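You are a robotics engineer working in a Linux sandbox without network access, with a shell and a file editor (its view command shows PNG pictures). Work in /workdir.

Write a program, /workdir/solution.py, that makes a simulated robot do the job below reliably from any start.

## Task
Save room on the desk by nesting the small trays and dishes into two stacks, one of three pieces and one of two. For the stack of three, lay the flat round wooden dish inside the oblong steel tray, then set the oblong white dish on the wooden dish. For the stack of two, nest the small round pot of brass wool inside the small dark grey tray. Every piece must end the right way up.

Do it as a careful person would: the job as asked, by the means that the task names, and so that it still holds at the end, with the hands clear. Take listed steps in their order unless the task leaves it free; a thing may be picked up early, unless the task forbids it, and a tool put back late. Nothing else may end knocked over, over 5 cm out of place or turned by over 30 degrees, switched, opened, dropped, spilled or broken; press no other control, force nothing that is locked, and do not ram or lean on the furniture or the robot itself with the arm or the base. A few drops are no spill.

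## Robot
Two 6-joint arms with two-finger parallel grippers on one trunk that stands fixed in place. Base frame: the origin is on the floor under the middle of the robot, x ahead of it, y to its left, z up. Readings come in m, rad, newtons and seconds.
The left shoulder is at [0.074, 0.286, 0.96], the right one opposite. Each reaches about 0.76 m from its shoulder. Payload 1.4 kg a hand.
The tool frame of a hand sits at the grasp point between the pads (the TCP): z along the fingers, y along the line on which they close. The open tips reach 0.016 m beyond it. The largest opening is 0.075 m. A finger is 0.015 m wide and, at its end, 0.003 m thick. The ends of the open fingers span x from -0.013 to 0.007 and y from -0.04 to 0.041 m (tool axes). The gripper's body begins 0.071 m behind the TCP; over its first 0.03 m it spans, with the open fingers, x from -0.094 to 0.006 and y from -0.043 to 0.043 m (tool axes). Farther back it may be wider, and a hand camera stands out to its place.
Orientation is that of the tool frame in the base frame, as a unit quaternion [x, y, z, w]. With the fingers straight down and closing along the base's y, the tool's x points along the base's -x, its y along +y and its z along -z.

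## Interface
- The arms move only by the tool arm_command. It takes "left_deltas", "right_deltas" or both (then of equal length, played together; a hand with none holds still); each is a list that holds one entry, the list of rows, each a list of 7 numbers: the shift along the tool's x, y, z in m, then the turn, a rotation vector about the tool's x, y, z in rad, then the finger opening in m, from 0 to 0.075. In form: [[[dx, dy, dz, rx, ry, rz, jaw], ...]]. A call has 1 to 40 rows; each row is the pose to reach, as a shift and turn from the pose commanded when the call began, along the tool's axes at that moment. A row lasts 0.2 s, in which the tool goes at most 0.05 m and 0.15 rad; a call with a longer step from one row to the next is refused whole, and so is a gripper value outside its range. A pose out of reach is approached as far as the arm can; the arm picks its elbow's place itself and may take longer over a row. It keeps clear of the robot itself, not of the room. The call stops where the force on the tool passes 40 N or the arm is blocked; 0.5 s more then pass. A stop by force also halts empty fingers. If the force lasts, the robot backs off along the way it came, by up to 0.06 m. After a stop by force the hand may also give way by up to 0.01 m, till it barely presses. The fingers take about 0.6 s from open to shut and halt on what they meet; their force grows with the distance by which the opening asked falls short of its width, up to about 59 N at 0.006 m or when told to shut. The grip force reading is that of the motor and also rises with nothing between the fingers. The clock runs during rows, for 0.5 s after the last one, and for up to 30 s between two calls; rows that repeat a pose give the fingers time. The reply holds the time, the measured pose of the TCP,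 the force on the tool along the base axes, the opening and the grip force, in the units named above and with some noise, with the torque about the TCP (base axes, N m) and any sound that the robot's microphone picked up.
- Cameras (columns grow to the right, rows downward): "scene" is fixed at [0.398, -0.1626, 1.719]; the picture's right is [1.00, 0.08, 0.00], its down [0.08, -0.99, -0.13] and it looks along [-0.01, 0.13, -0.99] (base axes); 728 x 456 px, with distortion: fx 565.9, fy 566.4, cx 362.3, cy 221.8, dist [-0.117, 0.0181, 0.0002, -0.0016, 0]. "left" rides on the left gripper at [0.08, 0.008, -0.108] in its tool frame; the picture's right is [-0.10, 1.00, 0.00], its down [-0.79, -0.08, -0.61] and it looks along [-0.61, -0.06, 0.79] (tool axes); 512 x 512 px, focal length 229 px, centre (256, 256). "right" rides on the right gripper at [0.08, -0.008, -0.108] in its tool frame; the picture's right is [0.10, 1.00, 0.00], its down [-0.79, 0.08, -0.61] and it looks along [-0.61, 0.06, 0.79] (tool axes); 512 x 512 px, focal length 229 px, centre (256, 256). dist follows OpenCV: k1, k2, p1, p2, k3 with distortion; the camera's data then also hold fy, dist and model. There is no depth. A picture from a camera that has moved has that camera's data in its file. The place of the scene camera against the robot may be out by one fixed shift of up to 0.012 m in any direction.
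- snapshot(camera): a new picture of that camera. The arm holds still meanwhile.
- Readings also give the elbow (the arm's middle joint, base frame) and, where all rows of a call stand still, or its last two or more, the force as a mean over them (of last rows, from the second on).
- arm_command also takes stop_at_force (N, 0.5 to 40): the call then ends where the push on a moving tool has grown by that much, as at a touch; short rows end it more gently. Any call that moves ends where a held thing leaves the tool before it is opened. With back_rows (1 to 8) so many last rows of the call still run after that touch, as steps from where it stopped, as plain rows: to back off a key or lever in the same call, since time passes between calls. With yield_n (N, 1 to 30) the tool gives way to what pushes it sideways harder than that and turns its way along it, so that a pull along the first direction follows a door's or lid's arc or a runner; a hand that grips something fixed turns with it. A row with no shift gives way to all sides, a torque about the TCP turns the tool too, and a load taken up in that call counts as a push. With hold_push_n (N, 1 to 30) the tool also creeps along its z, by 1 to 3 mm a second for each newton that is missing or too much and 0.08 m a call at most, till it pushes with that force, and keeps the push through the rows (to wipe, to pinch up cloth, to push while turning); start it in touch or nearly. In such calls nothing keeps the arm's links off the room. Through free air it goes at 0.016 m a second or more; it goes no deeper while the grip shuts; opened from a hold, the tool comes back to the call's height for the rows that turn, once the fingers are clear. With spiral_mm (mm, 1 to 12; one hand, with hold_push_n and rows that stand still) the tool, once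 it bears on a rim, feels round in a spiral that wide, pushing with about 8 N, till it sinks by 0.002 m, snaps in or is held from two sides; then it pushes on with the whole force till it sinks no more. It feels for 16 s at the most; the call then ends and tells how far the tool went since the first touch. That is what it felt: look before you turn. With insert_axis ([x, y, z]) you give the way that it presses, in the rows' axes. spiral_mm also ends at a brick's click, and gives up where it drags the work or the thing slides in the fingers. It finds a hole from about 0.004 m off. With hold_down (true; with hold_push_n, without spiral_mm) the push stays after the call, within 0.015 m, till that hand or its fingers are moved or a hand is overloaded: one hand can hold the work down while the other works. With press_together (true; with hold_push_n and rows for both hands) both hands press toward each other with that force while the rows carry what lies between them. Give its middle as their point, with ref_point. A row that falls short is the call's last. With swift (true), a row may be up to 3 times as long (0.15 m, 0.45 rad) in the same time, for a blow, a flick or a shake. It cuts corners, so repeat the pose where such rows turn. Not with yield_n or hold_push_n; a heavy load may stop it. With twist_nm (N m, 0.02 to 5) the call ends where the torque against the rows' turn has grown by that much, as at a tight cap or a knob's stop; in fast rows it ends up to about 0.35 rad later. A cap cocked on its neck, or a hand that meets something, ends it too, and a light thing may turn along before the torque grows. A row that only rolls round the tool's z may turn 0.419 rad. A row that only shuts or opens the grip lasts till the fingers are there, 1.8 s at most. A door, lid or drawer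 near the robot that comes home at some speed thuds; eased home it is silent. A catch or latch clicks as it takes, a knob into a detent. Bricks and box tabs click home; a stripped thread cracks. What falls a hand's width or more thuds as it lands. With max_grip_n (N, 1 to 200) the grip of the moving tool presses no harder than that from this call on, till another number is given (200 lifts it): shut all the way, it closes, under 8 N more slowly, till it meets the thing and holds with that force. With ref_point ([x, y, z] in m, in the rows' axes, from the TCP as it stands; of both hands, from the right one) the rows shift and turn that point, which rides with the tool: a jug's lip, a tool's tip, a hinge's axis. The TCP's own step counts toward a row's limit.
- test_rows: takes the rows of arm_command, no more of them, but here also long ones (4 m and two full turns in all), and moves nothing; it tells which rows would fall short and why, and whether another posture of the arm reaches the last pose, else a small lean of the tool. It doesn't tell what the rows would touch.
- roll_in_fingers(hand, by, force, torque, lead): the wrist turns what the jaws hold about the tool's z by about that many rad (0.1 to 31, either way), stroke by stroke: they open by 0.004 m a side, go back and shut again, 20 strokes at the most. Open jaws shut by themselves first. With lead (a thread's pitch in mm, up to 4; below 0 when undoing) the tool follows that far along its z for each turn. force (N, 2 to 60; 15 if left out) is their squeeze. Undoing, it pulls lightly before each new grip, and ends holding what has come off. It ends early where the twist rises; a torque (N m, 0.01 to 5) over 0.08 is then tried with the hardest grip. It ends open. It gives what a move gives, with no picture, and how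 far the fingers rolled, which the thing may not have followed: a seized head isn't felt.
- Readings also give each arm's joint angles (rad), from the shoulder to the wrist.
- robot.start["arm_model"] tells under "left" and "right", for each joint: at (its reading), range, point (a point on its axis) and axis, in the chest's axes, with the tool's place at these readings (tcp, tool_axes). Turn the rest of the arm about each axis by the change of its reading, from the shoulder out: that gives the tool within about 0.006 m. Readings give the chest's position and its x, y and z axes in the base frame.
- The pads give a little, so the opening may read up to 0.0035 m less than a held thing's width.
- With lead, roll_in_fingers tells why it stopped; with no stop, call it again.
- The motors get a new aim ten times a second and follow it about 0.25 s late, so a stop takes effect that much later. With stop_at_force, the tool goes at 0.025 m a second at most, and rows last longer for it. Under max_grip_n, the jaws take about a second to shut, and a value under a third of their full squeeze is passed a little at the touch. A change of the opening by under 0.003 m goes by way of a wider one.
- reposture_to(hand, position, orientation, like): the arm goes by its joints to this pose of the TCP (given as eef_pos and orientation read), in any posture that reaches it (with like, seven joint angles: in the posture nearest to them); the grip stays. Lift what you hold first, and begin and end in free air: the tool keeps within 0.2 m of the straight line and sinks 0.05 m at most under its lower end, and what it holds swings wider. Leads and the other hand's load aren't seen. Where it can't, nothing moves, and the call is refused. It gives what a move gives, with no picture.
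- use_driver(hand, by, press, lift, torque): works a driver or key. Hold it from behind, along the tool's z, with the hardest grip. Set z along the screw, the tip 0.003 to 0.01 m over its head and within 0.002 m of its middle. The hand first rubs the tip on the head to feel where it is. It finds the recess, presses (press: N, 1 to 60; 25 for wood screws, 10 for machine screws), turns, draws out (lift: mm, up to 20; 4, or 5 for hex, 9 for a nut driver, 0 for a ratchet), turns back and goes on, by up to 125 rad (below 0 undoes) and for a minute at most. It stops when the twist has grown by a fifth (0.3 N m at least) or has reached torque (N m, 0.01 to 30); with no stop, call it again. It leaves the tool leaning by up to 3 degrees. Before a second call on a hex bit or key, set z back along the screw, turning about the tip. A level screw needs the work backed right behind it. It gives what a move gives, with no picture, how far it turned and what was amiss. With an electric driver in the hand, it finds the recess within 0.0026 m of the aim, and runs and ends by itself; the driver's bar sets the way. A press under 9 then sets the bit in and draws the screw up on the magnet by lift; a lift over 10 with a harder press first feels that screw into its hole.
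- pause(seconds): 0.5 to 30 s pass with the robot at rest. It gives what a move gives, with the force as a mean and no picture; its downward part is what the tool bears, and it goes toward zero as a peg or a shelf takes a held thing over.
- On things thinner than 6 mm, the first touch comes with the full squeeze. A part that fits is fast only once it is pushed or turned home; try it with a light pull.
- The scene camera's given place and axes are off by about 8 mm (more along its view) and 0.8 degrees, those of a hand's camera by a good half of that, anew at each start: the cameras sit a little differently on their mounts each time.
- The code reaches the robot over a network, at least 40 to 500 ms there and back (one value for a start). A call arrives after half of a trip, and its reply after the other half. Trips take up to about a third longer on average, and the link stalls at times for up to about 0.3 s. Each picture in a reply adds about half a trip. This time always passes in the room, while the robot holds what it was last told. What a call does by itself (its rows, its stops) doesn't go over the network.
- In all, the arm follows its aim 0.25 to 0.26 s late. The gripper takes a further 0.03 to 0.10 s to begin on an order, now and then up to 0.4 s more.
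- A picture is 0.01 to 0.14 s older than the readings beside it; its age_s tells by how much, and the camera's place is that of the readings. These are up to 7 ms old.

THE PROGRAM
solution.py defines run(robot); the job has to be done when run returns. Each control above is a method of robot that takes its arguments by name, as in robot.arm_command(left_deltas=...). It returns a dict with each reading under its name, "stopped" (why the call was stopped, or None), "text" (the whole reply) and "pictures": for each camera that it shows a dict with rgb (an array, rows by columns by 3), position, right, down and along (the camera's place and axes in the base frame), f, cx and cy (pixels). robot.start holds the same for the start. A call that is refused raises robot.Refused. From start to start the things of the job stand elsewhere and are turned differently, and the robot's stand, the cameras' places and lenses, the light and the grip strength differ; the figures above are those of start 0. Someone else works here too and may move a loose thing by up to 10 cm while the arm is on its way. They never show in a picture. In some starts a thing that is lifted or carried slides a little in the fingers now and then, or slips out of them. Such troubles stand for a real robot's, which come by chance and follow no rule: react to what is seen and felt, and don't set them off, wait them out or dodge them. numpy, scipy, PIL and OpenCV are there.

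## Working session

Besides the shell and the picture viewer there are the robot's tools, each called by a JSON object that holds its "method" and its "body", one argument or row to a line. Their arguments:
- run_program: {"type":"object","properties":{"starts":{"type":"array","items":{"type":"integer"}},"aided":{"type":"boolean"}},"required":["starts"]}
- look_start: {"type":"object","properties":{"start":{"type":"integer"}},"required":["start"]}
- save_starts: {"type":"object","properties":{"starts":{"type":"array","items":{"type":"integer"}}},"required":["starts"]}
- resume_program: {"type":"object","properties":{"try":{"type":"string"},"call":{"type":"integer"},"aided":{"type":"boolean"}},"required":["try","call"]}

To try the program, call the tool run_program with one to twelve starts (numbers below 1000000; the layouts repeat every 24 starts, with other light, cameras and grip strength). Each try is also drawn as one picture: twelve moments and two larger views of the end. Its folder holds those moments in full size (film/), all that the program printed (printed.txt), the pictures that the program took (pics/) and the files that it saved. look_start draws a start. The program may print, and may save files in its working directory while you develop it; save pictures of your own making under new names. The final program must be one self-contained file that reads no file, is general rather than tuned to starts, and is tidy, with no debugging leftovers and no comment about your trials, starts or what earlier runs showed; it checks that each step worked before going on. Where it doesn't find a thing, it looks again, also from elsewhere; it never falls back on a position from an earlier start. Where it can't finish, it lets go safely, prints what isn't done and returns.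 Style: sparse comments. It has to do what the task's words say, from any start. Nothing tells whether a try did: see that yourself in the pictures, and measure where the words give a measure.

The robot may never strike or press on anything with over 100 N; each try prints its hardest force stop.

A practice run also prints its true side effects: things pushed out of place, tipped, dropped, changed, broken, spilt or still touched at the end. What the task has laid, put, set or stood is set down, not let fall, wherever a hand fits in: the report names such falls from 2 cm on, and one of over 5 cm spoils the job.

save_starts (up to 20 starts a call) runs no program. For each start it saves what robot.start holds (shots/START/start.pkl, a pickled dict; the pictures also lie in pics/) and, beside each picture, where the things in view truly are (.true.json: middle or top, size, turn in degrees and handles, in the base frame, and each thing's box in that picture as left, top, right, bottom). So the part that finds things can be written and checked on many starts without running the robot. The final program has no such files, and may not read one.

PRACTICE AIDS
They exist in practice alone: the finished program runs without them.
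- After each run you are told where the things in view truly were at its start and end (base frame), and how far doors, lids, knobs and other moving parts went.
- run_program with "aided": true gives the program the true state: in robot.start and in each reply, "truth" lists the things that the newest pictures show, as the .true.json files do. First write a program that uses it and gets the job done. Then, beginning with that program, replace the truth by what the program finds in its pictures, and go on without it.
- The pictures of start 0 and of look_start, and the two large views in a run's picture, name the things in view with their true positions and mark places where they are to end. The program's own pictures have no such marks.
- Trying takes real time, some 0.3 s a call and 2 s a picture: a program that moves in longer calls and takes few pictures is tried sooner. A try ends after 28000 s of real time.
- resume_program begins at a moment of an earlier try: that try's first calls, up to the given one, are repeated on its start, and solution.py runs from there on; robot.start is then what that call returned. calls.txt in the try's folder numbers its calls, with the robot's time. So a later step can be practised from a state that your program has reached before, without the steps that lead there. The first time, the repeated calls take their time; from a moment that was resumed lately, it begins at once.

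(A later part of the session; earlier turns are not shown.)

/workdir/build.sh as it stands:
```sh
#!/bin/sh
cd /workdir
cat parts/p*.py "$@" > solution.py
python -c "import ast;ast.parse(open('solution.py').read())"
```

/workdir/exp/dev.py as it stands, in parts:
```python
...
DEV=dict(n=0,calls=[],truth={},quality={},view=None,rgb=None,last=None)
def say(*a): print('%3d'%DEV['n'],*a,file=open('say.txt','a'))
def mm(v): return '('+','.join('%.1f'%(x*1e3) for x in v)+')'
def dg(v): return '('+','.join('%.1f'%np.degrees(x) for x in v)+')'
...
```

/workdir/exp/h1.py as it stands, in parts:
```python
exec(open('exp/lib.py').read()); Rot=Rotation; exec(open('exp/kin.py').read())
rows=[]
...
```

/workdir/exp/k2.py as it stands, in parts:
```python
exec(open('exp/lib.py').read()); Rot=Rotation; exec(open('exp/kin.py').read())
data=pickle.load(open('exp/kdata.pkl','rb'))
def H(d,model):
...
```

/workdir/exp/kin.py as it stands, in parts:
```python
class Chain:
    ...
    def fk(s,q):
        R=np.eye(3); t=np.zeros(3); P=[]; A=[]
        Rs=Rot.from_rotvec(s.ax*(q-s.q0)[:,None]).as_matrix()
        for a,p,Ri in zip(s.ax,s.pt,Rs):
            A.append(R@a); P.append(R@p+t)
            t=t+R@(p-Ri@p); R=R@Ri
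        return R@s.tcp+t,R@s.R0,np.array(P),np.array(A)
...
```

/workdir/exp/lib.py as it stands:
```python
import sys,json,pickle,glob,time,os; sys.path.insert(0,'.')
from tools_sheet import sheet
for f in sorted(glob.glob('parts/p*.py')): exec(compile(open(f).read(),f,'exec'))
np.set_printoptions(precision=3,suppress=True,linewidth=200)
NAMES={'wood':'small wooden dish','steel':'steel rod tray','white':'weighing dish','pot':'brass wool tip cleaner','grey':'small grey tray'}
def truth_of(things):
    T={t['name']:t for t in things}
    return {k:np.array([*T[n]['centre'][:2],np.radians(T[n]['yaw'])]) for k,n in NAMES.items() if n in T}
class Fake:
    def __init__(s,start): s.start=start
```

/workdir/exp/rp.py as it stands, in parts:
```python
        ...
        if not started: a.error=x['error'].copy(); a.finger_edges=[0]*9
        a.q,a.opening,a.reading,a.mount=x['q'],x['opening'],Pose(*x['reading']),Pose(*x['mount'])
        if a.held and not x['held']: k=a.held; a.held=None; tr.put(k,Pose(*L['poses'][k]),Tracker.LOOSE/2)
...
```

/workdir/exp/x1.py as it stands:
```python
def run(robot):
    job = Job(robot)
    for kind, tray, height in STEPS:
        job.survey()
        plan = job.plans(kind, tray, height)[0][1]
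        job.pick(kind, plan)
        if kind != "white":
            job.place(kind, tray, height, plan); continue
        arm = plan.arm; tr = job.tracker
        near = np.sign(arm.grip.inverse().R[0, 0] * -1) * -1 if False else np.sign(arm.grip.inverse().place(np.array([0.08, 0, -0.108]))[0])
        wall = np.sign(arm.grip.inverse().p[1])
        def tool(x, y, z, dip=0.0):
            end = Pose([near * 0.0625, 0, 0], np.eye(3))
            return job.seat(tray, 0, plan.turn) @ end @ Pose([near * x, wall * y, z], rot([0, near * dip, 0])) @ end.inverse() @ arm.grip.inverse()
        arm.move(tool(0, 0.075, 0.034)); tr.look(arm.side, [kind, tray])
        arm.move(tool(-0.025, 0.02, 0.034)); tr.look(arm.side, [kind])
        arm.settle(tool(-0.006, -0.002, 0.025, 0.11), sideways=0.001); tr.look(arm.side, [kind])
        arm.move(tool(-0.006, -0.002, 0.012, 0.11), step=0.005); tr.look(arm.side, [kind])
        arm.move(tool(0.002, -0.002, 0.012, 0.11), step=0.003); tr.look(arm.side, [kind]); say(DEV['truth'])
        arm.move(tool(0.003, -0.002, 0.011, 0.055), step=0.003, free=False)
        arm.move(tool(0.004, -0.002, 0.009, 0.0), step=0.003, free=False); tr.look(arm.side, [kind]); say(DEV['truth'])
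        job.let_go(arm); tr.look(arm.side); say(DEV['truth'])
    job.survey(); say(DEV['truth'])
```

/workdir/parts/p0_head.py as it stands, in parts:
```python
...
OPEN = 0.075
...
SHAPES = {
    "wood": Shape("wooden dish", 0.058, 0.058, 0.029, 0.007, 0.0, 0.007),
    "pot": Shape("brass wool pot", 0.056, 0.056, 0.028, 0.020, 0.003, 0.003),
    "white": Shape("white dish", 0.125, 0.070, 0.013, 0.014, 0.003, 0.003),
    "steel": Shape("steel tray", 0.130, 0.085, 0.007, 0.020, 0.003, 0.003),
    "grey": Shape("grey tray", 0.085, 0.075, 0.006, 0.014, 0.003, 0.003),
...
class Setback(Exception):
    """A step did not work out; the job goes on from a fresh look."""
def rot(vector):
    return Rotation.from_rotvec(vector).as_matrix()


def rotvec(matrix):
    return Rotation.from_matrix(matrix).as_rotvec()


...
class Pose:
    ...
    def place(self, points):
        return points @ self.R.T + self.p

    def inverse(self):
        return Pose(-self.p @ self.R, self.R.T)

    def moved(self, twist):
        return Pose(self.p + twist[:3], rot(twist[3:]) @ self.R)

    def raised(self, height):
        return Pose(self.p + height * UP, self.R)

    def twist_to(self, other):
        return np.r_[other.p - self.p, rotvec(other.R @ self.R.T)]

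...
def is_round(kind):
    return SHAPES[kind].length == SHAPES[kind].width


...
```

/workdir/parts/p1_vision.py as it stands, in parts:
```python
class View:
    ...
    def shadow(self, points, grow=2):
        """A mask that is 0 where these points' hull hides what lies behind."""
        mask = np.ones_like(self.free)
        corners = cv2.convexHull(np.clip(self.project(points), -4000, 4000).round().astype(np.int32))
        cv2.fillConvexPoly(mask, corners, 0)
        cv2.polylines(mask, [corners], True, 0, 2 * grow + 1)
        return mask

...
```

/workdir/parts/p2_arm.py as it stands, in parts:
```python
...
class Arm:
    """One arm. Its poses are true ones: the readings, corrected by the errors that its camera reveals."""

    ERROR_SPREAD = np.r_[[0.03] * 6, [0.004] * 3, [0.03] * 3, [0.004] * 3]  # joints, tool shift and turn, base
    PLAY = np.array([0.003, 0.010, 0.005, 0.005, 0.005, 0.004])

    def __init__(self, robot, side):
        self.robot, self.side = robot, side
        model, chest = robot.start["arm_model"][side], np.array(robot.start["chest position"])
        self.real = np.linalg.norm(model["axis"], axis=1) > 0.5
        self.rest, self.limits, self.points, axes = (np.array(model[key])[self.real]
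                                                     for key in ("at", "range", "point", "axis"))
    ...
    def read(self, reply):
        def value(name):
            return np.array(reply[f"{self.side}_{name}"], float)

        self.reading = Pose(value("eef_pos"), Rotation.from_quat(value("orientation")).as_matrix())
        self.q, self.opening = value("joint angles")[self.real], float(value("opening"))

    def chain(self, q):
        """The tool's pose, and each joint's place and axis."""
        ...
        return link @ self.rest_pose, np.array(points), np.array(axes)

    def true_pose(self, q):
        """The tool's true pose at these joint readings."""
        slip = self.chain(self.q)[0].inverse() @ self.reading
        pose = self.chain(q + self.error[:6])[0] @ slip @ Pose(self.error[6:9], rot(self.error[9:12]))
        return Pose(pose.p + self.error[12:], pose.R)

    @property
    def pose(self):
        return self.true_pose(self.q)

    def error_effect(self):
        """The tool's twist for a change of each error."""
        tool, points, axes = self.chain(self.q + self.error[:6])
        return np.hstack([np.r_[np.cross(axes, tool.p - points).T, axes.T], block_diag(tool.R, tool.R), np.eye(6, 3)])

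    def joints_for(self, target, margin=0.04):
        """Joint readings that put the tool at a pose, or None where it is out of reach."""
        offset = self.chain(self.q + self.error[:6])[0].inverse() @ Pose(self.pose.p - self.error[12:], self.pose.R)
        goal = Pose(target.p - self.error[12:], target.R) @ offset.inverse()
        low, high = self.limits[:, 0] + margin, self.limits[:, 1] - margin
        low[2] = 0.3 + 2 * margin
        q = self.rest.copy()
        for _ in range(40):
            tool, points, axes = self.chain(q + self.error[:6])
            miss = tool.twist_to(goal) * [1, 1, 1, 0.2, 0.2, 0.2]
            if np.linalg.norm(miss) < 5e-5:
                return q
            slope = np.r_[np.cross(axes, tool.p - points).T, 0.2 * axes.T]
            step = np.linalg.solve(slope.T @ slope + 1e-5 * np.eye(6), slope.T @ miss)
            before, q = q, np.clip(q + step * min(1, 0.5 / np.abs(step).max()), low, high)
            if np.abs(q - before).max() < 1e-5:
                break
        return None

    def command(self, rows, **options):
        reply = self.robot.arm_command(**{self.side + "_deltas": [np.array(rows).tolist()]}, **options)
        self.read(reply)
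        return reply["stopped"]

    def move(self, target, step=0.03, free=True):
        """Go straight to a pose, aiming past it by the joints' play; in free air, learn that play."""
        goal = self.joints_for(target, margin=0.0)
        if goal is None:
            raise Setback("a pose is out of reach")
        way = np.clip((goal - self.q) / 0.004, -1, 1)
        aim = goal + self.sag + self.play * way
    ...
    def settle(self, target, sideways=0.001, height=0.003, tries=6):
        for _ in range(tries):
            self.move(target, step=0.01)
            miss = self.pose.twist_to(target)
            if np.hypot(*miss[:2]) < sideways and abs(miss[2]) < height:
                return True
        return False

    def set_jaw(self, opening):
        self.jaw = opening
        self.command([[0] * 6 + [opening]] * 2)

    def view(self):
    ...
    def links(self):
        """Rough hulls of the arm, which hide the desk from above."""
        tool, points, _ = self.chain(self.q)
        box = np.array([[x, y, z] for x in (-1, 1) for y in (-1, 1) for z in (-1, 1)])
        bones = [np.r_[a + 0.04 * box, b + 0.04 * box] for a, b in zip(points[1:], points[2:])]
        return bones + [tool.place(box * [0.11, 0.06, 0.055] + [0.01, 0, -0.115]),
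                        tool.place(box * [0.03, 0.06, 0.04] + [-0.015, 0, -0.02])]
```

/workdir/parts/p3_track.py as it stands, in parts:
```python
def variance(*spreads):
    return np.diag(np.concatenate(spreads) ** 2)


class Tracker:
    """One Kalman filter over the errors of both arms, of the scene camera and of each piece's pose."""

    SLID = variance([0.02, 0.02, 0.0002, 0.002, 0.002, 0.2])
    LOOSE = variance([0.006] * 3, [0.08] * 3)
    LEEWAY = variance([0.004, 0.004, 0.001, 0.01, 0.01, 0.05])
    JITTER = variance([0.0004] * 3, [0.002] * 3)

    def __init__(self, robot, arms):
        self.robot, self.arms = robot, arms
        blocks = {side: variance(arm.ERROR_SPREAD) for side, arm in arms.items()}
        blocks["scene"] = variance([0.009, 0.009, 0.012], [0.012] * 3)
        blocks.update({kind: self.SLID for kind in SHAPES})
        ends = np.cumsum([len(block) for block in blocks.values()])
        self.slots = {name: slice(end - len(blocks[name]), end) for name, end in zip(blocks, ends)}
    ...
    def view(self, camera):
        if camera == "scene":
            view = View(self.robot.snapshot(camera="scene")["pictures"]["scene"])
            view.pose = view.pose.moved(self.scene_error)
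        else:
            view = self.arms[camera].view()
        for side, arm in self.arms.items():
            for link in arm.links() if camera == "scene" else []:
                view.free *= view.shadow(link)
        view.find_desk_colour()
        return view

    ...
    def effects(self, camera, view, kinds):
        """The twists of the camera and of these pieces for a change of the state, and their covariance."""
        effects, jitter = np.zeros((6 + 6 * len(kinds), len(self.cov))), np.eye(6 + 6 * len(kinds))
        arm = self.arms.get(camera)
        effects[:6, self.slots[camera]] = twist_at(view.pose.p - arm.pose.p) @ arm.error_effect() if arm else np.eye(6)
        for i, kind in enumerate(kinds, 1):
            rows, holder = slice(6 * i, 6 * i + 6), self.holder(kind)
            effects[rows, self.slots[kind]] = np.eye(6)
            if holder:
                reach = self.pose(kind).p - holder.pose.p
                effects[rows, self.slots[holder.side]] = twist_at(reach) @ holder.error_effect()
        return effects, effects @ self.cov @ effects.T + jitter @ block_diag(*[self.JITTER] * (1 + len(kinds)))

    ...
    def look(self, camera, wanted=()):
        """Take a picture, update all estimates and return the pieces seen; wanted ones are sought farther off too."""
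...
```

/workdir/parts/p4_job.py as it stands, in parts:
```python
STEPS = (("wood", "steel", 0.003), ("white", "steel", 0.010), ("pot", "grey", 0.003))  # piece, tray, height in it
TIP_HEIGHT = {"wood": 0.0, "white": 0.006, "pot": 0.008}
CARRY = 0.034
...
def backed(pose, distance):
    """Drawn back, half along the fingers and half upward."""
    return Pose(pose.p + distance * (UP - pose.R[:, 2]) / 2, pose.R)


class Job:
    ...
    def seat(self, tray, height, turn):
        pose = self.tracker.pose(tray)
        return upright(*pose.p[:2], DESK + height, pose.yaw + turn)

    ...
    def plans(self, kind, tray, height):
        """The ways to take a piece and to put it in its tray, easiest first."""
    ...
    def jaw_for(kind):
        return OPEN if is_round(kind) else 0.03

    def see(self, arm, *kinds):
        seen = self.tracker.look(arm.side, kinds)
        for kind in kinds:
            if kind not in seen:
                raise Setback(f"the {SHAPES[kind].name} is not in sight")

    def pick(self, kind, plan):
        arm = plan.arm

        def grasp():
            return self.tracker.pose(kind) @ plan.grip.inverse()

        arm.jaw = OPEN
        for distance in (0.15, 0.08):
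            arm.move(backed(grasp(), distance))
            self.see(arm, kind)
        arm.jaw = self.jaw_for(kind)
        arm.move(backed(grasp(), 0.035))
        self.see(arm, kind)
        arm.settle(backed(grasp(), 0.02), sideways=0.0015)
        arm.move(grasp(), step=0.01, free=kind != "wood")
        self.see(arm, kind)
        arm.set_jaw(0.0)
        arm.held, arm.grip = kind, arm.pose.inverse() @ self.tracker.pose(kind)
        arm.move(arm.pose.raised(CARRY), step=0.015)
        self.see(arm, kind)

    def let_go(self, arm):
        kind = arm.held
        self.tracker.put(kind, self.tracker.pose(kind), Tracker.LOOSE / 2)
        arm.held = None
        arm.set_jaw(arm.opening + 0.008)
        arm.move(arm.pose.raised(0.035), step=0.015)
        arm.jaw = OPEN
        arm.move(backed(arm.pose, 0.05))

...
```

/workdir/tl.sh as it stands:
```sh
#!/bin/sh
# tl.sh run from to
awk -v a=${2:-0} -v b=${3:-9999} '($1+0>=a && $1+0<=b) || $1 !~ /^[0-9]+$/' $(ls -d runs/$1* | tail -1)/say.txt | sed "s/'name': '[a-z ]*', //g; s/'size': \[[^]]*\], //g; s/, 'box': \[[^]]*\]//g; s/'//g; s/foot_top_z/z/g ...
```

```bash
cd /workdir; sed -i "s/Pose(\*x\['mount'\])/Pose(*D['looks'][-1]['arms'][s]['mount'])/" exp/rp.py; python exp/rp.py 010 38 66 "EXTRA=['steel']"; python - <<'EOF'
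import pickle,numpy as np
np.set_printoptions(precision=3,suppress=True)
D=pickle.load(open('runs/010_start3/rec.pkl','rb'))
for L in D['looks']:
    if 38<=L['n']<=66: print(L['n'],L['arms']['left']['q'])
EOF
```

```text
38 l 1.1s [ -4.6 -13.6  -0.7] [-6.3 -1.2 -0.1] wo 0.83(3.3,4.9,1.7) po 0.83(3.4,5.3,-0.0) wh 0.97(2.2,4.6,0.0,0.2) st 0.95(2.1,5.1,0.2,0.2) 
40 l 0.2s [-1.5  0.2 -1. ] [-0.1 -0.2 -0.1] wo 0.92(4.0,4.5,1.7) wh 0.97(2.9,4.4,0.0,0.1) st 0.94(2.8,4.7,0.2,0.2) 
42 l 0.2s [-0.3 -0.4  0.2] [-0.   0.1 -0. ] wo 0.77(4.1,4.4,1.6) wh 0.90(3.0,4.4,0.0,0.1) st 0.93(2.9,4.6,0.2,0.1) 
45 l 0.6s [ 0.3 -0.5  0.6] [-0.   0.2  0.1] wo 0.63(4.2,4.3,1.8) wh 0.91(3.2,4.4,0.1,0.1) st 0.94(3.0,4.7,0.2,0.1) 
48 l 0.8s [-0.2 -0.5  0.3] [-0.   0.  -0.1] wo 0.68(4.2,4.3,1.8) wh 0.95(2.3,4.9,0.9,-0.1) st 0.96(3.0,4.7,0.2,0.0) 
50 l 0.3s [1.4 0.7 0.3] [ 0.1 -0.1 -0.3] wo 0.84(5.6,4.2,1.6) wh 0.94(4.3,4.6,0.5,-0.1) st 0.95(4.4,4.6,0.2,-0.2) 
52 l 0.3s [0.9 0.4 0.4] [ 0.  -0.3 -0.2] wh 0.93(4.7,3.5,0.7,-0.2) st 0.84(5.7,4.2,0.2,-0.4) 
55 l 0.3s [ 0.8 -1.5  0.3] [-0.  -0.2  0.1] wh 0.97(5.9,2.3,-0.9,-0.3) st 0.75(5.4,3.6,0.2,-0.3) 
57 l 0.3s [-0.5 -0.1  0.2] [-0.   0.  -0.1] wh 0.95(5.5,2.8,-2.1,-0.2) st 0.77(5.5,3.6,0.2,-0.3) 
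59 l 0.3s [-0.4 -0.3  0. ] [-0.  -0.1 -0. ] wh 0.98(4.9,3.5,-1.6,-0.6) st 0.76(5.5,3.6,0.2,-0.3) 
62 l 0.3s [-0.3 -0.5  0.2] [ 0.1 -0.1  0.1] wh 0.92(5.5,3.0,-0.5,-0.6) st 0.80(6.4,2.5,0.2,-0.3) 
66 l 0.3s [-0.8 -0.7 -0.2] [ 0.1 -0.2  0.1] wh 0.78(4.8,3.3,-0.8,-0.2) st 0.94(5.9,2.4,0.2,-0.3) 
left [-0.7  0.6 -0.4 -4.6 -2.8 -0.4] [ 6.2 -3.2 -1.4] [ 0.8 -0.8  0.8] [-6.3  2.   2.2]
right [ 0.3  1.  -1.1  0.3  0.6 -0.7] [ 1.4 -1.  -1.6] [-0.2 -1.  -0.6] [3.4 3.9 2. ]
38 [0.831 0.466 1.482 1.189 1.562 0.094]
40 [0.822 0.59  1.566 1.073 1.627 0.075]
42 [0.822 0.675 1.639 0.922 1.63  0.077]
45 [0.822 0.752 1.656 0.827 1.63  0.077]
48 [0.822 0.703 1.621 0.922 1.63  0.068]
50 [ 0.773  0.883  1.269  1.093  1.637 -0.012]
52 [ 0.663  1.028  0.991  1.21   1.639 -0.119]
55 [ 0.609  0.82   1.368  0.939  1.62  -0.178]
57 [ 0.607  0.829  1.384  0.904  1.621 -0.178]
59 [ 0.602  0.806  1.429  0.878  1.62  -0.19 ]
62 [ 0.613  0.915  1.265  1.031  1.644 -0.18 ]
66 [ 0.613  0.831  1.121  1.293  1.644 -0.183]
```

```bash
cd /workdir; cat > exp/k3.py <<'EOF'
import numpy as np,pickle
from scipy.spatial.transform import Rotation as Rot
from scipy.linalg import block_diag
from scipy.optimize import minimize
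exec(open('exp/kin.py').read()); np.set_printoptions(precision=2,suppress=True,linewidth=200)
data=pickle.load(open('exp/kdata.pkl','rb'))
def sk(v): return np.array([[0,-v[2],v[1]],[v[2],0,-v[0]],[-v[1],v[0],0]])
sets=[]
for run in sorted({d['run'] for d in data}):
    for side in('left','right'):
        ds=[d for d in data if d['run']==run and d['side']==side and np.linalg.norm(d['pt']-d['p'])<0.013 and min(q[1] for q in d['quality'])>0.65]
        Hs=[];Js=[]
        for d in ds:
            c=Chain(d['model'],np.array([0,0,0.96])); tp,tR,P,A=c.fk(d['q'][c.k]); cp=d['camp']
            J=np.r_[np.cross(A,cp-P).T,A.T]; Js.append(J); T=np.r_[-sk(cp-d['p']),np.eye(3)]
            Hs.append([J,T@d['R'],np.r_[d['R'],np.zeros((3,3))],T,np.eye(6,3),T@A.T])
        if len(ds)>3: sets.append((np.concatenate([d['tw'] for d in ds]),block_diag(*[d['cov'] for d in ds]),[np.concatenate(h) for h in zip(*Hs)],block_diag(*Js),len(ds)))
print([s[4] for s in sets])
names=['J','tr','tp','br','bp','Jrot','np','nr','nJ']
def nll(x):
    s=np.exp(x); t=0
    for y,C,H,J,n in sets:
        S=C+sum(h@h.T*v**2 for h,v in zip(H,s))+np.diag(np.tile(np.repeat(s[6:8],3),n)**2)+J@J.T*s[8]**2
        L=np.linalg.cholesky(S); z=np.linalg.solve(L,y); t+=0.5*z@z+np.log(np.diag(L)).sum()
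    return t
x0=np.log([0.02,0.02,0.003,0.01,0.003,0.01,0.0005,0.002,0.001])
r=minimize(nll,x0,method='L-BFGS-B',bounds=[(-10,-1)]*9,options=dict(maxiter=40)); print(r.fun,dict(zip(names,(np.exp(r.x)*1e3).round(2))))
print(nll(np.log([0.03,0.03,0.004,1e-5,0.004,1e-5,0.0004,0.002,1e-5])))
EOF
time python exp/k3.py
```

```text
[15, 14, 15, 4, 16, 5, 14, 9, 11, 8, 9]
-3641.3541722633995 {'J': np.float64(13.53), 'tr': np.float64(4.48), 'tp': np.float64(1.2), 'br': np.float64(21.82), 'bp': np.float64(4.21), 'Jrot': np.float64(14.25), 'np': np.float64(0.79), 'nr': np.float64(0.05), 'nJ': np.float64(0.05)}
-3543.4254892276263
real	0m2.056s
user	0m3.604s
sys	0m0.088s
```

```bash
cd /workdir; python - <<'EOF'
s=open('parts/p2_arm.py').read()
s=s.replace("ERROR_SPREAD = np.r_[[0.03] * 6, [0.004] * 3, [0.03] * 3, [0.004] * 3]  # joints, tool shift and turn, base",
 "ERROR_SPREAD = np.repeat([0.015, 0.015, 0.0015, 0.02, 0.005, 0.035], 3)  # joints; twists in tool and in base axes")
old=s[s.index("    def true_pose"):s.index("    def command")]
new='''    @property
    def tool_offset(self):
        return self.chain(self.q)[0].inverse() @ self.reading @ Pose(self.error[6:9], rot(self.error[9:12]))

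    @property
    def pose(self):
        return (self.chain(self.q + self.error[:6])[0] @ self.tool_offset).moved(self.error[12:])

    def error_effect(self):
        """The tool's twist for a change of each error."""
        tool, points, axes = self.chain(self.q + self.error[:6])
        return np.hstack([np.r_[np.cross(axes, tool.p - points).T, axes.T], block_diag(tool.R, tool.R), np.eye(6)])

    def joints_for(self, target, margin=0.04):
        """Joint readings that put the tool at a pose, or None where it is out of reach."""
        goal = target.moved(-self.error[12:]) @ self.tool_offset.inverse()
        low, high = self.limits[:, 0] + margin, self.limits[:, 1] - margin
        low[2] = 0.3 + 2 * margin
        q = self.rest.copy()
        for _ in range(40):
            tool, points, axes = self.chain(q + self.error[:6])
            miss = tool.twist_to(goal) * [1, 1, 1, 0.2, 0.2, 0.2]
            if np.linalg.norm(miss) < 5e-5:
                return q
            slope = np.r_[np.cross(axes, tool.p - points).T, 0.2 * axes.T]
            step = np.linalg.solve(slope.T @ slope + 1e-5 * np.eye(6), slope.T @ miss)
            before, q = q, np.clip(q + step * min(1, 0.5 / np.abs(step).max()), low, high)
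            if np.abs(q - before).max() < 1e-5:
                break
        return None

'''
s=s.replace(old,new); open('parts/p2_arm.py','w').write(s)
s=open('parts/p3_track.py').read()
s=s.replace("JITTER = variance([0.0004] * 3, [0.002] * 3)","JITTER = variance([0.0002] * 3, [0.0015] * 3)\n    DRIFT = variance([0] * 12, [0.0008] * 3, [0.001] * 3)")
s=s.replace("""            view = self.arms[camera].view()
        for side, arm in self.arms.items():
            for link in arm.links() if camera == "scene" else []:
                view.free *= view.shadow(link)
""","""            view = self.arms[camera].view()
            self.cov[self.slots[camera], self.slots[camera]] += self.DRIFT
""").replace("""            view.pose = view.pose.moved(self.scene_error)
""","""            view.pose = view.pose.moved(self.scene_error)
            for arm in self.arms.values():
                for link in arm.links():
                    view.free *= view.shadow(link)
""").replace("""        effects, jitter = np.zeros((6 + 6 * len(kinds), len(self.cov))), np.eye(6 + 6 * len(kinds))
""","""        effects = np.zeros((6 + 6 * len(kinds), len(self.cov)))
""").replace("jitter @ block_diag","block_diag")
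open('parts/p3_track.py','w').write(s)
s=open('exp/x1.py').read()
old=s[s.index("        arm.move(tool(0, 0.075"):]
new='''        def go(*a, **k):
            arm.move(tool(*a), **k); tr.look(arm.side, [kind, tray]); rel()
        def rel():
            r = job.seat(tray, 0, plan.turn).inverse() @ tr.pose(kind); T = DEV['truth']
            say('   REL low end', mm((r.place(np.array([near * 0.0625, 0, 0])) - [near * 0.0625, 0, 0]) * [near, wall, 1]), dg(rotvec(r.R) * [wall, near, 1]), *[(T[k]['centre'], T[k]['tilt'], T[k]['foot_top_z']) for k in ('steel', 'white') if k in T])
        go(0, 0.075, 0.034)
        go(-0.012, 0, 0.028, 0.11)
        go(-0.006, 0, 0.023, 0.11, step=0.005)
        go(-0.006, 0, 0.013, 0.11, step=0.005)
        go(0.002, 0, 0.013, 0.11, step=0.003)
        go(0.001, 0, 0.012, 0.07, step=0.003, free=False)
        go(0.001, 0, 0.011, 0.035, step=0.003, free=False)
        go(0.001, 0, 0.009, 0.0, step=0.003, free=False)
        job.let_go(arm); tr.look(arm.side, [kind, tray]); rel()
        break
'''
open('exp/x1.py','w').write(s.replace(old,new))
EOF
./build.sh exp/x1.py exp/dev.py
```

```text
(no output)
```

{"method": "run_program", "body": {
  "starts": [3],
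  "aided": true
}}

```text
start 3: the program ran to its end; ended at 98 s after 66 calls; force stops 0; side effects: none; picture: runs/011_start3/film.png
truly, at the start (base frame, m): small wooden dish middle [0.527, -0.228, 0.753], turned -22.0 degrees; steel rod tray middle [0.417, 0.092, 0.76], turned -45.0 degrees; weighing dish middle [0.312, 0.063, 0.757], turned 137.0 degrees; brass wool tip cleaner middle [0.4, -0.144, 0.76], turned -75.0 degrees; small grey tray middle [0.595, -0.132, 0.757], turned -47.0 degrees; small copper square middle [0.414, 0.315, 0.764], turned -37.0 degrees; heatproof tile middle [0.414, 0.315, 0.756], turned -45.0 degrees; solder wire reel middle [0.279, 0.357, 0.764], turned -45.0 degrees; mobile phone middle [0.598, 0.124, 0.754], turned -52.0 degrees; rechargeable battery middle [0.141, 0.353, 0.757], turned -45.0 degrees; photos disc middle [0.668, 0.018, 0.756], turned -25.0 degrees; photos disc holder middle [0.668, 0.018, 0.754], turned -38.0 degrees
truly, at the end (base frame, m): steel rod tray middle [0.419, 0.091, 0.76], turned -45.0 degrees; weighing dish middle [0.42, 0.091, 0.771], turned 135.0 degrees; brass wool tip cleaner middle [0.4, -0.144, 0.76], turned -75.0 degrees; small grey tray middle [0.595, -0.132, 0.757], turned -47.0 degrees; mobile phone middle [0.598, 0.124, 0.754], turned -52.0 degrees; small copper square middle [0.414, 0.315, 0.764], turned -37.0 degrees; heatproof tile middle [0.414, 0.315, 0.756], turned -45.0 degrees; photos disc middle [0.668, 0.018, 0.756], turned -25.0 degrees; photos disc holder middle [0.668, 0.018, 0.754], turned -38.0 degrees; solder wire reel middle [0.279, 0.357, 0.764], turned -45.0 degrees; tin candle middle [0.714, 0.233, 0.765], turned -45.0 degrees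; music disc middle [0.767, 0.117, 0.756], turned -25.0 degrees; music disc holder middle [0.767, 0.117, 0.754], turned -49.0 degrees; rechargeable battery middle [0.141, 0.353, 0.757], turned -45.0 degrees; marker pen middle [0.76, -0.074, 0.759], turned 23.0 degrees; phone charging pad middle [0.679, 0.368, 0.754], turned -45.0 degrees
truly, parts that move: soldering station switch turns from -11 (shut) to 11 (open) degrees: -11 at the start, -11 to -11 on the way, -11 at the end; soldering heat dial turns from 0 (shut) to 240 (open) degrees: 0 at the start, 0 to 0 on the way, 0 at the end
```

```bash
cd /workdir; ./tl.sh 011 | sed -n '/jaw l 0.0/,$p' | cut -c1-170
```

```text
 44   jaw l 0.0 -> 1.9 58.9 F [-0.8, 0.4, 2.3] z 21.9
 45   move l to (289.1,47.3,55.9) err (1.4,-0.9,-4.4) (0.3,0.2,0.1) F [3.6, -3.3, -1.8] open 1.9 
 46 look l wood q0.73 z4.9 l1.9 e(0.3,7.2,1.4) T0|white q0.94 z29.6 l0.1 e(-0.4,7.0,0.6)0.5 T1 grip(-0.9,33.2,21.9)|steel
 47   move l to (343.3,20.8,55.9) err (-2.0,2.6,-1.4) (0.2,0.3,0.2) F [-5.3, 5.3, -1.0] open 1.9 
 48 look l wood q0.82 z4.8 l2.0 e(1.4,7.0,1.3) T0|white q1.00 z33.4 l0.3 e(-0.0,7.0,1.4)-0.6 T1 grip(-0.9,33.4,21.9)|steel q0.91 z0.0 l0.1 e(1.0,7.2,0.0)0.1 T0
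 48    REL low end (3.6,73.2,33.6) (0.2,-0.2,0.3) ([0.42, 0.09, 0.76], 0, [0.75, 0.77]) ([0.367, 0.041, 0.789], 1, [0.781, 0.797])
 49   move l to (403.4,67.4,56.4) err (-0.8,0.8,-2.9) (0.5,0.2,0.2) F [4.7, -2.9, -1.3] open 1.9 
 50 look l white q0.98 z33.3 l5.7 e(2.1,6.6,-0.7)0.1 T6 grip(-0.9,33.5,21.6)|steel q0.86 z0.0 l0.1 e(2.7,6.1,0.0)-0.0 T0
 50    REL low end (-9.5,-3.3,27.1) (-0.3,5.7,0.2) ([0.42, 0.09, 0.76], 0, [0.75, 0.77]) ([0.429, 0.086, 0.791], 6, [0.777, 0.804])
 51   move l to (400.7,70.6,51.0) err (-0.2,1.7,-2.5) (0.3,0.3,-0.2) F [4.6, -2.5, -1.3] open 1.9 
 52 look l white q0.94 z27.4 l5.9 e(2.8,5.7,-0.7)-0.1 T6 grip(-0.9,33.4,21.7)|steel q0.68 z0.0 l0.1 e(2.7,6.1,0.0)-0.0 T0
 52    REL low end (-4.9,-2.0,21.0) (-0.1,5.9,-0.1) ([0.42, 0.09, 0.76], 0, [0.75, 0.77]) ([0.424, 0.089, 0.785], 6, [0.771, 0.799])
 53   move l to (400.7,70.6,41.0) err (0.2,1.9,-1.2) (0.1,0.2,-0.1) F [-2.2, 1.9, 0.8] open 1.9 
 54 look l white q0.89 z19.8 l6.2 e(2.6,6.4,-0.2)-0.3 T6 grip(-0.9,33.3,21.7)|steel q0.76 z0.0 l0.1 e(2.8,6.1,0.0)-0.0 T0
 54    REL low end (-4.3,-1.1,13.0) (-0.0,6.2,-0.2) ([0.42, 0.09, 0.76], 0, [0.75, 0.77]) ([0.423, 0.088, 0.777], 6, [0.763, 0.791])
 55   move l to (395.2,76.3,41.0) err (1.5,-0.3,-0.2) (-0.3,-0.0,0.2) F [3.1, -3.1, -1.4] open 1.9 
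 56 look l white q0.82 z19.5 l6.5 e(2.6,7.7,-0.5)0.2 T6 grip(-1.0,33.3,21.8)|steel MISSING
 56    REL low end (0.8,-0.1,12.4) (0.1,6.5,0.2) ([0.419, 0.091, 0.76], 0, [0.75, 0.77]) ([0.419, 0.09, 0.777], 6, [0.763, 0.792])
 57   move l to (396.6,74.9,37.8) err (1.5,0.0,0.7) (0.1,0.1,-0.0) F [-7.5, 5.6, 0.1] open 1.9 contact
 58 look l white q0.84 z17.4 l4.1 e(3.5,5.4,0.4)-0.0 T4 grip(-1.0,33.2,21.9)|steel q0.51 z0.0 l0.1 e(3.8,5.1,0.0)0.0 T0
 58    REL low end (-1.6,-0.0,13.0) (0.0,4.1,-0.0) ([0.419, 0.091, 0.76], 0, [0.75, 0.77]) ([0.42, 0.09, 0.774], 4, [0.762, 0.786])
 59   move l to (397.2,74.4,34.7) err (2.3,-0.9,4.7) (-0.3,-0.6,-0.1) F [-4.0, 3.4, 2.4] open 1.9 contact
 60 look l white q0.84 z18.2 l2.7 e(4.0,5.3,0.2)-0.2 T3 grip(-1.0,33.2,21.7)|steel q0.55 z0.0 l0.1 e(3.8,5.1,0.0)0.0 T0
 60    REL low end (-1.8,-0.6,15.3) (-0.1,2.7,-0.2) ([0.419, 0.091, 0.76], 0, [0.75, 0.77]) ([0.42, 0.09, 0.775], 3, [0.764, 0.786])
 61   move l to (397.8,73.7,30.4) err (2.2,-1.1,11.6) (-0.6,-0.4,-0.1) F [-5.3, 4.5, 3.6] open 1.9 contact
 62 look l white q0.92 z20.6 l0.6 e(3.2,5.1,0.6)-0.1 T1 grip(-0.7,33.3,21.5)|steel q0.47 z0.0 l0.1 e(3.8,5.0,0.0)0.0 T0
 62    REL low end (-1.8,-0.4,20.0) (0.2,0.5,-0.1) ([0.419, 0.091, 0.76], 0, [0.75, 0.77]) ([0.421, 0.09, 0.777], 1, [0.768, 0.785])
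 63   jaw l 9.9 -> 9.4 0.1 F [-1.9, 0.6, 2.0] z 36.3
 64   move l to (399.3,73.6,71.3) err (1.8,-1.3,2.8) (-0.3,-0.1,-0.0) F [-0.2, 0.0, -1.6] open 9.4 
 65   move l to (401.0,72.0,124.0) err (1.3,0.7,2.2) (0.1,-0.1,0.2) F [-3.3, 2.5, -2.6] open 74.5 
 66 look l white q0.97 z16.8 l3.7 e(2.7,5.7,2.8)0.2 T6|steel MISSING
 66    REL low end (0.9,-0.1,13.0) (1.0,3.6,0.2) ([0.419, 0.091, 0.76], 0, [0.75, 0.77]) ([0.42, 0.091, 0.771], 6, [0.758, 0.784])
```

```bash
cd /workdir; python - <<'EOF'
s=open('exp/x1.py').read()
s=s.replace("return job.seat(tray, 0, plan.turn) @ end","return (frozen or job.seat(tray, 0, plan.turn)) @ end").replace("        def tool(","        frozen = None\n        def tool(")
old=s[s.index("        go(0.002, 0, 0.013"):s.index("        job.let_go")]
new='''        frozen = job.seat(tray, 0, plan.turn)
        go(0.002, 0, 0.013, 0.11, step=0.003)
        go(0.004, 0, 0.013, 0.08, step=0.003, free=False)
        go(0.0055, 0, 0.014, 0.055, step=0.003, free=False)
        go(0.007, 0, 0.014, 0.04, step=0.003, free=False)
        go(0.0085, 0, 0.014, 0.02, step=0.003, free=False)
        go(0.0085, 0, 0.012, 0.0, step=0.003, free=False)
        go(0.0085, 0, 0.006, 0.0, step=0.003, free=False)
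'''
open('exp/x1.py','w').write(s.replace(old,new))
EOF
./build.sh exp/x1.py exp/dev.py
```

```text
(no output)
```

{"method": "run_program", "body": {
  "starts": [3],
  "aided": true
}}

```text
start 3: the program ran to its end; ended at 35 s after 15 calls; force stops 0; side effects: none; picture: runs/012_start3/film.png
truly, at the start (base frame, m): small wooden dish middle [0.527, -0.228, 0.753], turned -22.0 degrees; steel rod tray middle [0.417, 0.092, 0.76], turned -45.0 degrees; weighing dish middle [0.312, 0.063, 0.757], turned 137.0 degrees; brass wool tip cleaner middle [0.4, -0.144, 0.76], turned -75.0 degrees; small grey tray middle [0.595, -0.132, 0.757], turned -47.0 degrees; small copper square middle [0.414, 0.315, 0.764], turned -37.0 degrees; heatproof tile middle [0.414, 0.315, 0.756], turned -45.0 degrees; solder wire reel middle [0.279, 0.357, 0.764], turned -45.0 degrees; mobile phone middle [0.598, 0.124, 0.754], turned -52.0 degrees; rechargeable battery middle [0.141, 0.353, 0.757], turned -45.0 degrees; photos disc middle [0.668, 0.018, 0.756], turned -25.0 degrees; photos disc holder middle [0.668, 0.018, 0.754], turned -38.0 degrees
truly, at the end (base frame, m): small wooden dish middle [0.62, -0.263, 0.754], turned -33.0 degrees; steel rod tray middle [0.417, 0.092, 0.76], turned -45.0 degrees; weighing dish middle [0.312, 0.063, 0.757], turned 137.0 degrees; brass wool tip cleaner middle [0.4, -0.144, 0.76], turned -75.0 degrees; small grey tray middle [0.595, -0.132, 0.757], turned -47.0 degrees; solder wire reel middle [0.279, 0.357, 0.764], turned -45.0 degrees; short copper rod middle [0.771, -0.431, 0.753], turned -45.0 degrees; soldering iron lead middle [0.258, 0.478, 0.757]; short copper rod middle [0.742, -0.46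, 0.753], turned -45.0 degrees; soldering iron middle [0.433, 0.522, 0.788], turned -45.0 degrees; short copper rod middle [0.799, -0.403, 0.753], turned -45.0 degrees; marker pen middle [0.76, -0.074, 0.759], turned 23.0 degrees; short copper rod middle [0.827, -0.375, 0.753], turned -45.0 degrees; soldering iron rest middle [0.414, 0.506, 0.772], turned -45.0 degrees; small copper square middle [0.414, 0.315, 0.764], turned -37.0 degrees; heatproof tile middle [0.414, 0.315, 0.756], turned -45.0 degrees
truly, parts that move: top pedestal drawer slides from 0 (shut) to 370 (open) mm: 0 at the start, 0 to 0 on the way, 0 at the end
, in run
    job.pick(kind, plan)
    ~~~~~~~~^^^^^^^^^^^^
  File "solution.py", line 833, in pick
    self.see(arm, kind)
    ~~~~~~~~^^^^^^^^^^^
  File "solution.py", line 812, in see
    raise Setback(f"the {SHAPES[kind].name} is not in sight")
<run_path>.Setback: the wooden dish is not in sight
```

```bash
cd /workdir; ./tl.sh 012 | sed -n '/jaw l 0.0/,$p' | tail -n +12 | cut -c1-170
```

```text
(no output)
```

```bash
cd /workdir; ./tl.sh 012 4 15 | head -13 | cut -c1-150; python - <<'EOF'
import pickle
D=pickle.load(open('runs/012_start3/rec.pkl','rb'))
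for n,(name,kw,r) in enumerate(D['calls'],1):
    if name=='snapshot': print(n,[(t['centre']) for t in r['truth'] if 'wooden' in t['name']])
EOF
```

```text
  4   move r to (499.5,-228.8,161.6) err (-0.7,-1.6,-1.9) (0.1,0.3,0.2) F [-4.5, -1.3, -1.6] open 75.2 
  5 look r wood q0.73 z0.0 l0.0 e(2.5,4.7,0.5) T0|grey
  6   move r to (510.3,-226.4,94.2) err (0.6,-0.0,-1.4) (-0.0,-0.2,-0.5) F [0.5, -0.6, 1.2] open 75.2 
  7 look r wood q0.75 z0.0 l0.0 e(2.8,4.6,0.5) T0|grey
  8   move r to (518.8,-225.2,50.8) err (-1.8,-0.5,1.9) (-0.1,-0.1,-0.3) F [1.2, 0.8, 2.0] open 75.2 
  9 look r wood q0.88 z0.0 l0.0 e(0.5,4.8,-0.5) T0|grey
 10   move r to (579.4,-259.5,36.4) err (0.3,-1.0,-0.2) (-0.3,-0.2,-0.1) F [-5.7, -0.4, 0.7] open 75.2 
 11   move r to (583.1,-258.9,17.1) err (0.6,-0.3,3.5) (-0.3,-0.2,0.3) F [-6.2, 0.1, 1.5] open 75.2 contact
 12 look r wood q0.76 z0.0 l0.0 e(2.6,5.5,-0.5) T0
 13   jaw r 0.0 -> 0.0 43.1 F [-1.6, -0.5, 2.4] z 22.0
 14   move r to (587.8,-259.6,56.0) err (-0.9,0.7,-0.9) (-0.1,0.2,0.3) F [-3.1, -0.5, -1.8] open 0.0 
 15 look r wood MISSING|grey
 15 Traceback (most recent call last):
3 [[0.527, -0.228, 0.753]]
5 [[0.527, -0.228, 0.753]]
7 [[0.527, -0.228, 0.753]]
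9 [[0.587, -0.263, 0.754]]
12 [[0.613, -0.277, 0.754]]
15 [[0.62, -0.263, 0.754]]
```

```bash
cd /workdir; python - <<'EOF'
s=open('parts/p4_job.py').read()
old=s[s.index("    def pick("):s.index("    def let_go")]
new='''    def approach(self, kind, plan):
        """Bring the open fingers to their grip; False if the piece is moved meanwhile."""
        arm, planned = plan.arm, self.tracker.pose(kind)

        def grasp():
            return self.tracker.pose(kind) @ plan.grip.inverse()

        def still_there():
            self.see(arm, kind)
            change = planned.twist_to(self.tracker.pose(kind))
            return np.linalg.norm(change[:3]) < 0.015 and (is_round(kind) or abs(change[5]) < 0.1)

        for distance, arm.jaw in ((0.15, OPEN), (0.08, OPEN), (0.035, self.jaw_for(kind))):
            arm.move(backed(grasp(), distance))
            if not still_there():
                return False
        for _ in range(4):
            arm.settle(backed(grasp(), 0.02), sideways=0.002)
            arm.descend(grasp())
            if not still_there():
                return False
            miss = arm.pose.twist_to(grasp())
            across = miss[:3] @ arm.pose.R[:, 1]
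            if abs(across) < 0.004 and np.linalg.norm(miss[:2] - across * arm.pose.R[:2, 1]) < 0.003 and miss[2] > -0.003:
                return True
        raise Setback(f"the fingers do not get round the {SHAPES[kind].name}")

    def pick(self, kind, tray, height):
        for _ in range(4):
            plan = self.plans(kind, tray, height)[0][1]
            arm = plan.arm
            if self.approach(kind, plan):
                break
            arm.move(backed(arm.pose, 0.08))
            self.see(arm, kind)
        arm.set_jaw(0.0)
        arm.held, arm.grip = kind, arm.pose.inverse() @ self.tracker.pose(kind)
        arm.move(arm.pose.raised(CARRY), step=0.015)
        self.see(arm, kind)
        return plan

'''
s=s.replace(old,new).replace('"wood": 0.0,','"wood": -0.002,')
s=s.replace("""        plan = job.plans(kind, tray, height)[0][1]
        job.pick(kind, plan)
""","""        plan = job.pick(kind, tray, height)
""")
open('parts/p4_job.py','w').write(s)
s=open('exp/x1.py').read()
s=s.replace("""        plan = job.plans(kind, tray, height)[0][1]
        job.pick(kind, plan)
""","""        plan = job.pick(kind, tray, height)
""")
open('exp/x1.py','w').write(s)
s=open('parts/p2_arm.py').read()
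s=s.replace('''    def set_jaw(''','''    def descend(self, target, press=0.005):
        """Go down to a pose or onto what lies in the way, aiming deeper where friction holds the arm up."""
        extra = 0.0
        for _ in range(3):
            self.move(target.raised(-extra), step=0.008, free=False)
            short = self.pose.p[2] - target.p[2]
            if short < 0.0012 or extra >= press:
                break
            extra = min(extra + short, press)

    def set_jaw(''')
open('parts/p2_arm.py','w').write(s)
EOF
./build.sh exp/x1.py exp/dev.py
```

```text
(no output)
```

{"method": "run_program", "body": {
  "starts": [3],
  "aided": true
}}

```text
start 3: the program ran to its end; ended at 113 s after 72 calls; force stops 0; side effects: none; picture: runs/013_start3/film.png
truly, at the start (base frame, m): small wooden dish middle [0.527, -0.228, 0.753], turned -22.0 degrees; steel rod tray middle [0.417, 0.092, 0.76], turned -45.0 degrees; weighing dish middle [0.312, 0.063, 0.757], turned 137.0 degrees; brass wool tip cleaner middle [0.4, -0.144, 0.76], turned -75.0 degrees; small grey tray middle [0.595, -0.132, 0.757], turned -47.0 degrees; small copper square middle [0.414, 0.315, 0.764], turned -37.0 degrees; heatproof tile middle [0.414, 0.315, 0.756], turned -45.0 degrees; solder wire reel middle [0.279, 0.357, 0.764], turned -45.0 degrees; mobile phone middle [0.598, 0.124, 0.754], turned -52.0 degrees; rechargeable battery middle [0.141, 0.353, 0.757], turned -45.0 degrees; photos disc middle [0.668, 0.018, 0.756], turned -25.0 degrees; photos disc holder middle [0.668, 0.018, 0.754], turned -38.0 degrees
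truly, at the end (base frame, m): steel rod tray middle [0.413, 0.096, 0.76], turned -45.0 degrees; weighing dish middle [0.413, 0.096, 0.771], turned 135.0 degrees; brass wool tip cleaner middle [0.4, -0.144, 0.76], turned -75.0 degrees; small grey tray middle [0.595, -0.132, 0.757], turned -47.0 degrees; mobile phone middle [0.598, 0.124, 0.754], turned -52.0 degrees; small copper square middle [0.414, 0.315, 0.764], turned -37.0 degrees; heatproof tile middle [0.414, 0.315, 0.756], turned -45.0 degrees; photos disc middle [0.668, 0.018, 0.756], turned -25.0 degrees; photos disc holder middle [0.668, 0.018, 0.754], turned -38.0 degrees; solder wire reel middle [0.279, 0.357, 0.764], turned -45.0 degrees; tin candle middle [0.714, 0.233, 0.765], turned -45.0 degrees; rechargeable battery middle [0.141, 0.353, 0.757], turned -45.0 degrees; music disc middle [0.767, 0.117, 0.756], turned -25.0 degrees; music disc holder middle [0.767, 0.117, 0.754], turned -49.0 degrees; marker pen middle [0.76, -0.074, 0.759], turned 23.0 degrees; phone charging pad middle [0.679, 0.368, 0.754], turned -45.0 degrees
truly, parts that move: soldering station switch turns from -11 (shut) to 11 (open) degrees: -11 at the start, -11 to -11 on the way, -11 at the end; soldering heat dial turns from 0 (shut) to 240 (open) degrees: 0 at the start, 0 to 0 on the way, 0 at the end
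```

```bash
cd /workdir; ./tl.sh 013 | sed -n '/jaw r 0.0/q;p' | tail -n 5 | cut -c1-120;  ./tl.sh 013 | sed -n '/jaw l 0.0/,$p' | tail -n +12 | cut -c1-170
```

```text
 12   move r to (521.5,-224.5,34.4) err (1.8,0.2,0.6) (-0.0,-0.2,0.1) F [2.4, 1.4, 0.0] open 75.2 
 13   move r to (525.2,-223.9,15.1) err (0.7,-0.1,2.3) (-0.0,-0.2,0.1) F [-3.8, -0.7, 1.2] open 75.2 contact
 14   move r to (525.2,-223.9,12.9) err (0.6,0.2,4.1) (-0.0,-0.2,0.1) F [-0.8, -0.2, 3.8] open 75.2 contact
 15   move r to (525.2,-223.9,11.1) err (0.6,-0.2,5.4) (-0.0,-0.2,0.1) F [-0.9, 0.5, 3.8] open 75.2 contact
 16 look r wood q0.80 z0.1 l0.0 e(2.5,4.8,0.6) T0
 52    REL low end (-4.5,-0.8,21.0) (-0.0,6.1,0.1) ([0.418, 0.091, 0.76], 0, [0.75, 0.77]) ([0.421, 0.09, 0.788], 6, [0.774, 0.802])
 53   move l to (398.9,71.3,40.7) err (-0.2,1.8,-1.6) (0.2,0.1,-0.2) F [-1.2, 0.6, 0.5] open 1.9 
 54 look l white q0.87 z18.5 l6.0 e(2.6,4.7,-3.5)-0.3 T6 grip(-0.6,33.2,21.1)|steel MISSING
 54    REL low end (-4.8,-0.6,12.0) (-0.2,6.0,-0.2) ([0.418, 0.091, 0.76], 0, [0.75, 0.77]) ([0.421, 0.09, 0.779], 6, [0.765, 0.793])
 55   move l to (393.3,77.2,40.7) err (3.4,-1.2,0.3) (-0.1,-0.3,0.0) F [3.4, -3.6, -2.3] open 1.9 
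 56 look l white q0.89 z20.3 l6.7 e(3.3,6.6,-2.7)-0.2 T7 grip(-0.6,33.3,21.2)|steel MISSING
 56    REL low end (-1.3,-0.9,13.0) (-0.2,6.7,0.0) ([0.417, 0.092, 0.76], 0, [0.75, 0.77]) ([0.418, 0.091, 0.78], 7, [0.766, 0.795])
 57   move l to (392.5,78.1,39.0) err (1.8,-0.7,-0.1) (0.0,0.1,-0.1) F [-4.2, 3.0, 0.3] open 1.9 contact
 58 look l white q0.94 z18.0 l4.6 e(3.5,6.3,-3.0)-0.3 T4 grip(-0.6,33.3,21.3)|steel MISSING
 58    REL low end (2.4,-0.1,13.0) (0.0,4.6,-0.1) ([0.416, 0.094, 0.76], 0, [0.75, 0.77]) ([0.415, 0.093, 0.778], 4, [0.765, 0.79])
 59   move l to (391.9,78.7,38.6) err (1.7,-1.4,0.9) (-0.3,-0.3,-0.2) F [-3.9, 4.4, -0.8] open 1.9 contact
 60 look l white q0.85 z18.5 l3.6 e(2.9,5.3,-2.5)-0.4 T4 grip(-0.6,33.3,21.2)|steel MISSING
 60    REL low end (3.0,0.2,14.5) (-0.0,3.6,-0.2) ([0.415, 0.094, 0.76], 0, [0.75, 0.77]) ([0.415, 0.094, 0.778], 4, [0.767, 0.789])
 61   move l to (391.1,79.5,37.7) err (2.2,-1.1,1.1) (-0.3,-0.2,-0.3) F [-0.8, -0.2, 1.1] open 1.9 contact
 62 look l white q0.82 z17.6 l2.7 e(2.6,5.4,-2.4)-0.4 T3 grip(-0.5,33.3,21.3)|steel MISSING
 62    REL low end (4.2,-0.5,14.7) (-0.2,2.7,-0.2) ([0.414, 0.095, 0.76], 0, [0.75, 0.77]) ([0.415, 0.095, 0.777], 3, [0.766, 0.787])
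 63   move l to (390.4,80.2,36.6) err (1.7,-0.8,1.4) (-0.3,-0.2,0.1) F [-3.2, 2.3, 0.5] open 1.9 contact
 64 look l white q0.87 z16.7 l1.5 e(2.7,5.5,-2.3)-0.2 T2 grip(-0.6,33.3,21.4)|steel MISSING
 64    REL low end (6.5,0.3,15.1) (0.0,1.5,0.0) ([0.413, 0.096, 0.76], 0, [0.75, 0.77]) ([0.413, 0.096, 0.776], 2, [0.767, 0.785])
 65   move l to (390.8,79.9,33.4) err (1.8,-1.7,6.0) (-0.3,-0.2,-0.2) F [-2.7, 3.3, 2.4] open 1.9 contact
 66 look l white q0.87 z18.0 l0.7 e(3.0,4.9,-2.0)-0.3 T1 grip(-0.6,33.3,21.5)|steel MISSING
 66    REL low end (6.0,0.5,17.3) (0.2,0.6,-0.1) ([0.413, 0.096, 0.76], 0, [0.75, 0.77]) ([0.413, 0.096, 0.777], 1, [0.769, 0.784])
 67   move l to (390.7,79.9,27.4) err (2.1,-1.9,11.5) (-0.6,-0.3,-0.0) F [-1.1, 1.2, 6.2] open 1.9 contact
 68 look l white q0.89 z17.6 l0.8 e(3.3,4.7,-2.4)-0.3 T1 grip(-0.6,33.2,21.5)|steel MISSING
 68    REL low end (5.6,0.3,16.7) (0.2,0.8,-0.1) ([0.413, 0.096, 0.76], 0, [0.75, 0.77]) ([0.413, 0.096, 0.777], 1, [0.769, 0.784])
 69   jaw l 9.9 -> 9.8 0.1 F [-0.4, 0.6, 4.5] z 33.7
 70   move l to (390.9,79.5,68.7) err (1.0,0.2,2.7) (-0.0,-0.1,-0.3) F [-0.1, -0.5, -3.1] open 9.8 
 71   move l to (392.0,79.6,121.4) err (1.8,-0.4,1.9) (0.0,-0.3,0.0) F [0.2, -0.6, -1.0] open 74.9 
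 72 look l white q0.84 z15.2 l3.7 e(2.9,5.2,1.1)0.2 T6|steel q0.47 z-0.0 l0.0 e(2.8,6.0,-0.0)0.3 T0
 72    REL low end (-1.2,0.6,11.3) (1.1,3.5,-0.1) ([0.413, 0.096, 0.76], 0, [0.75, 0.77]) ([0.413, 0.096, 0.771], 6, [0.757, 0.784])
```

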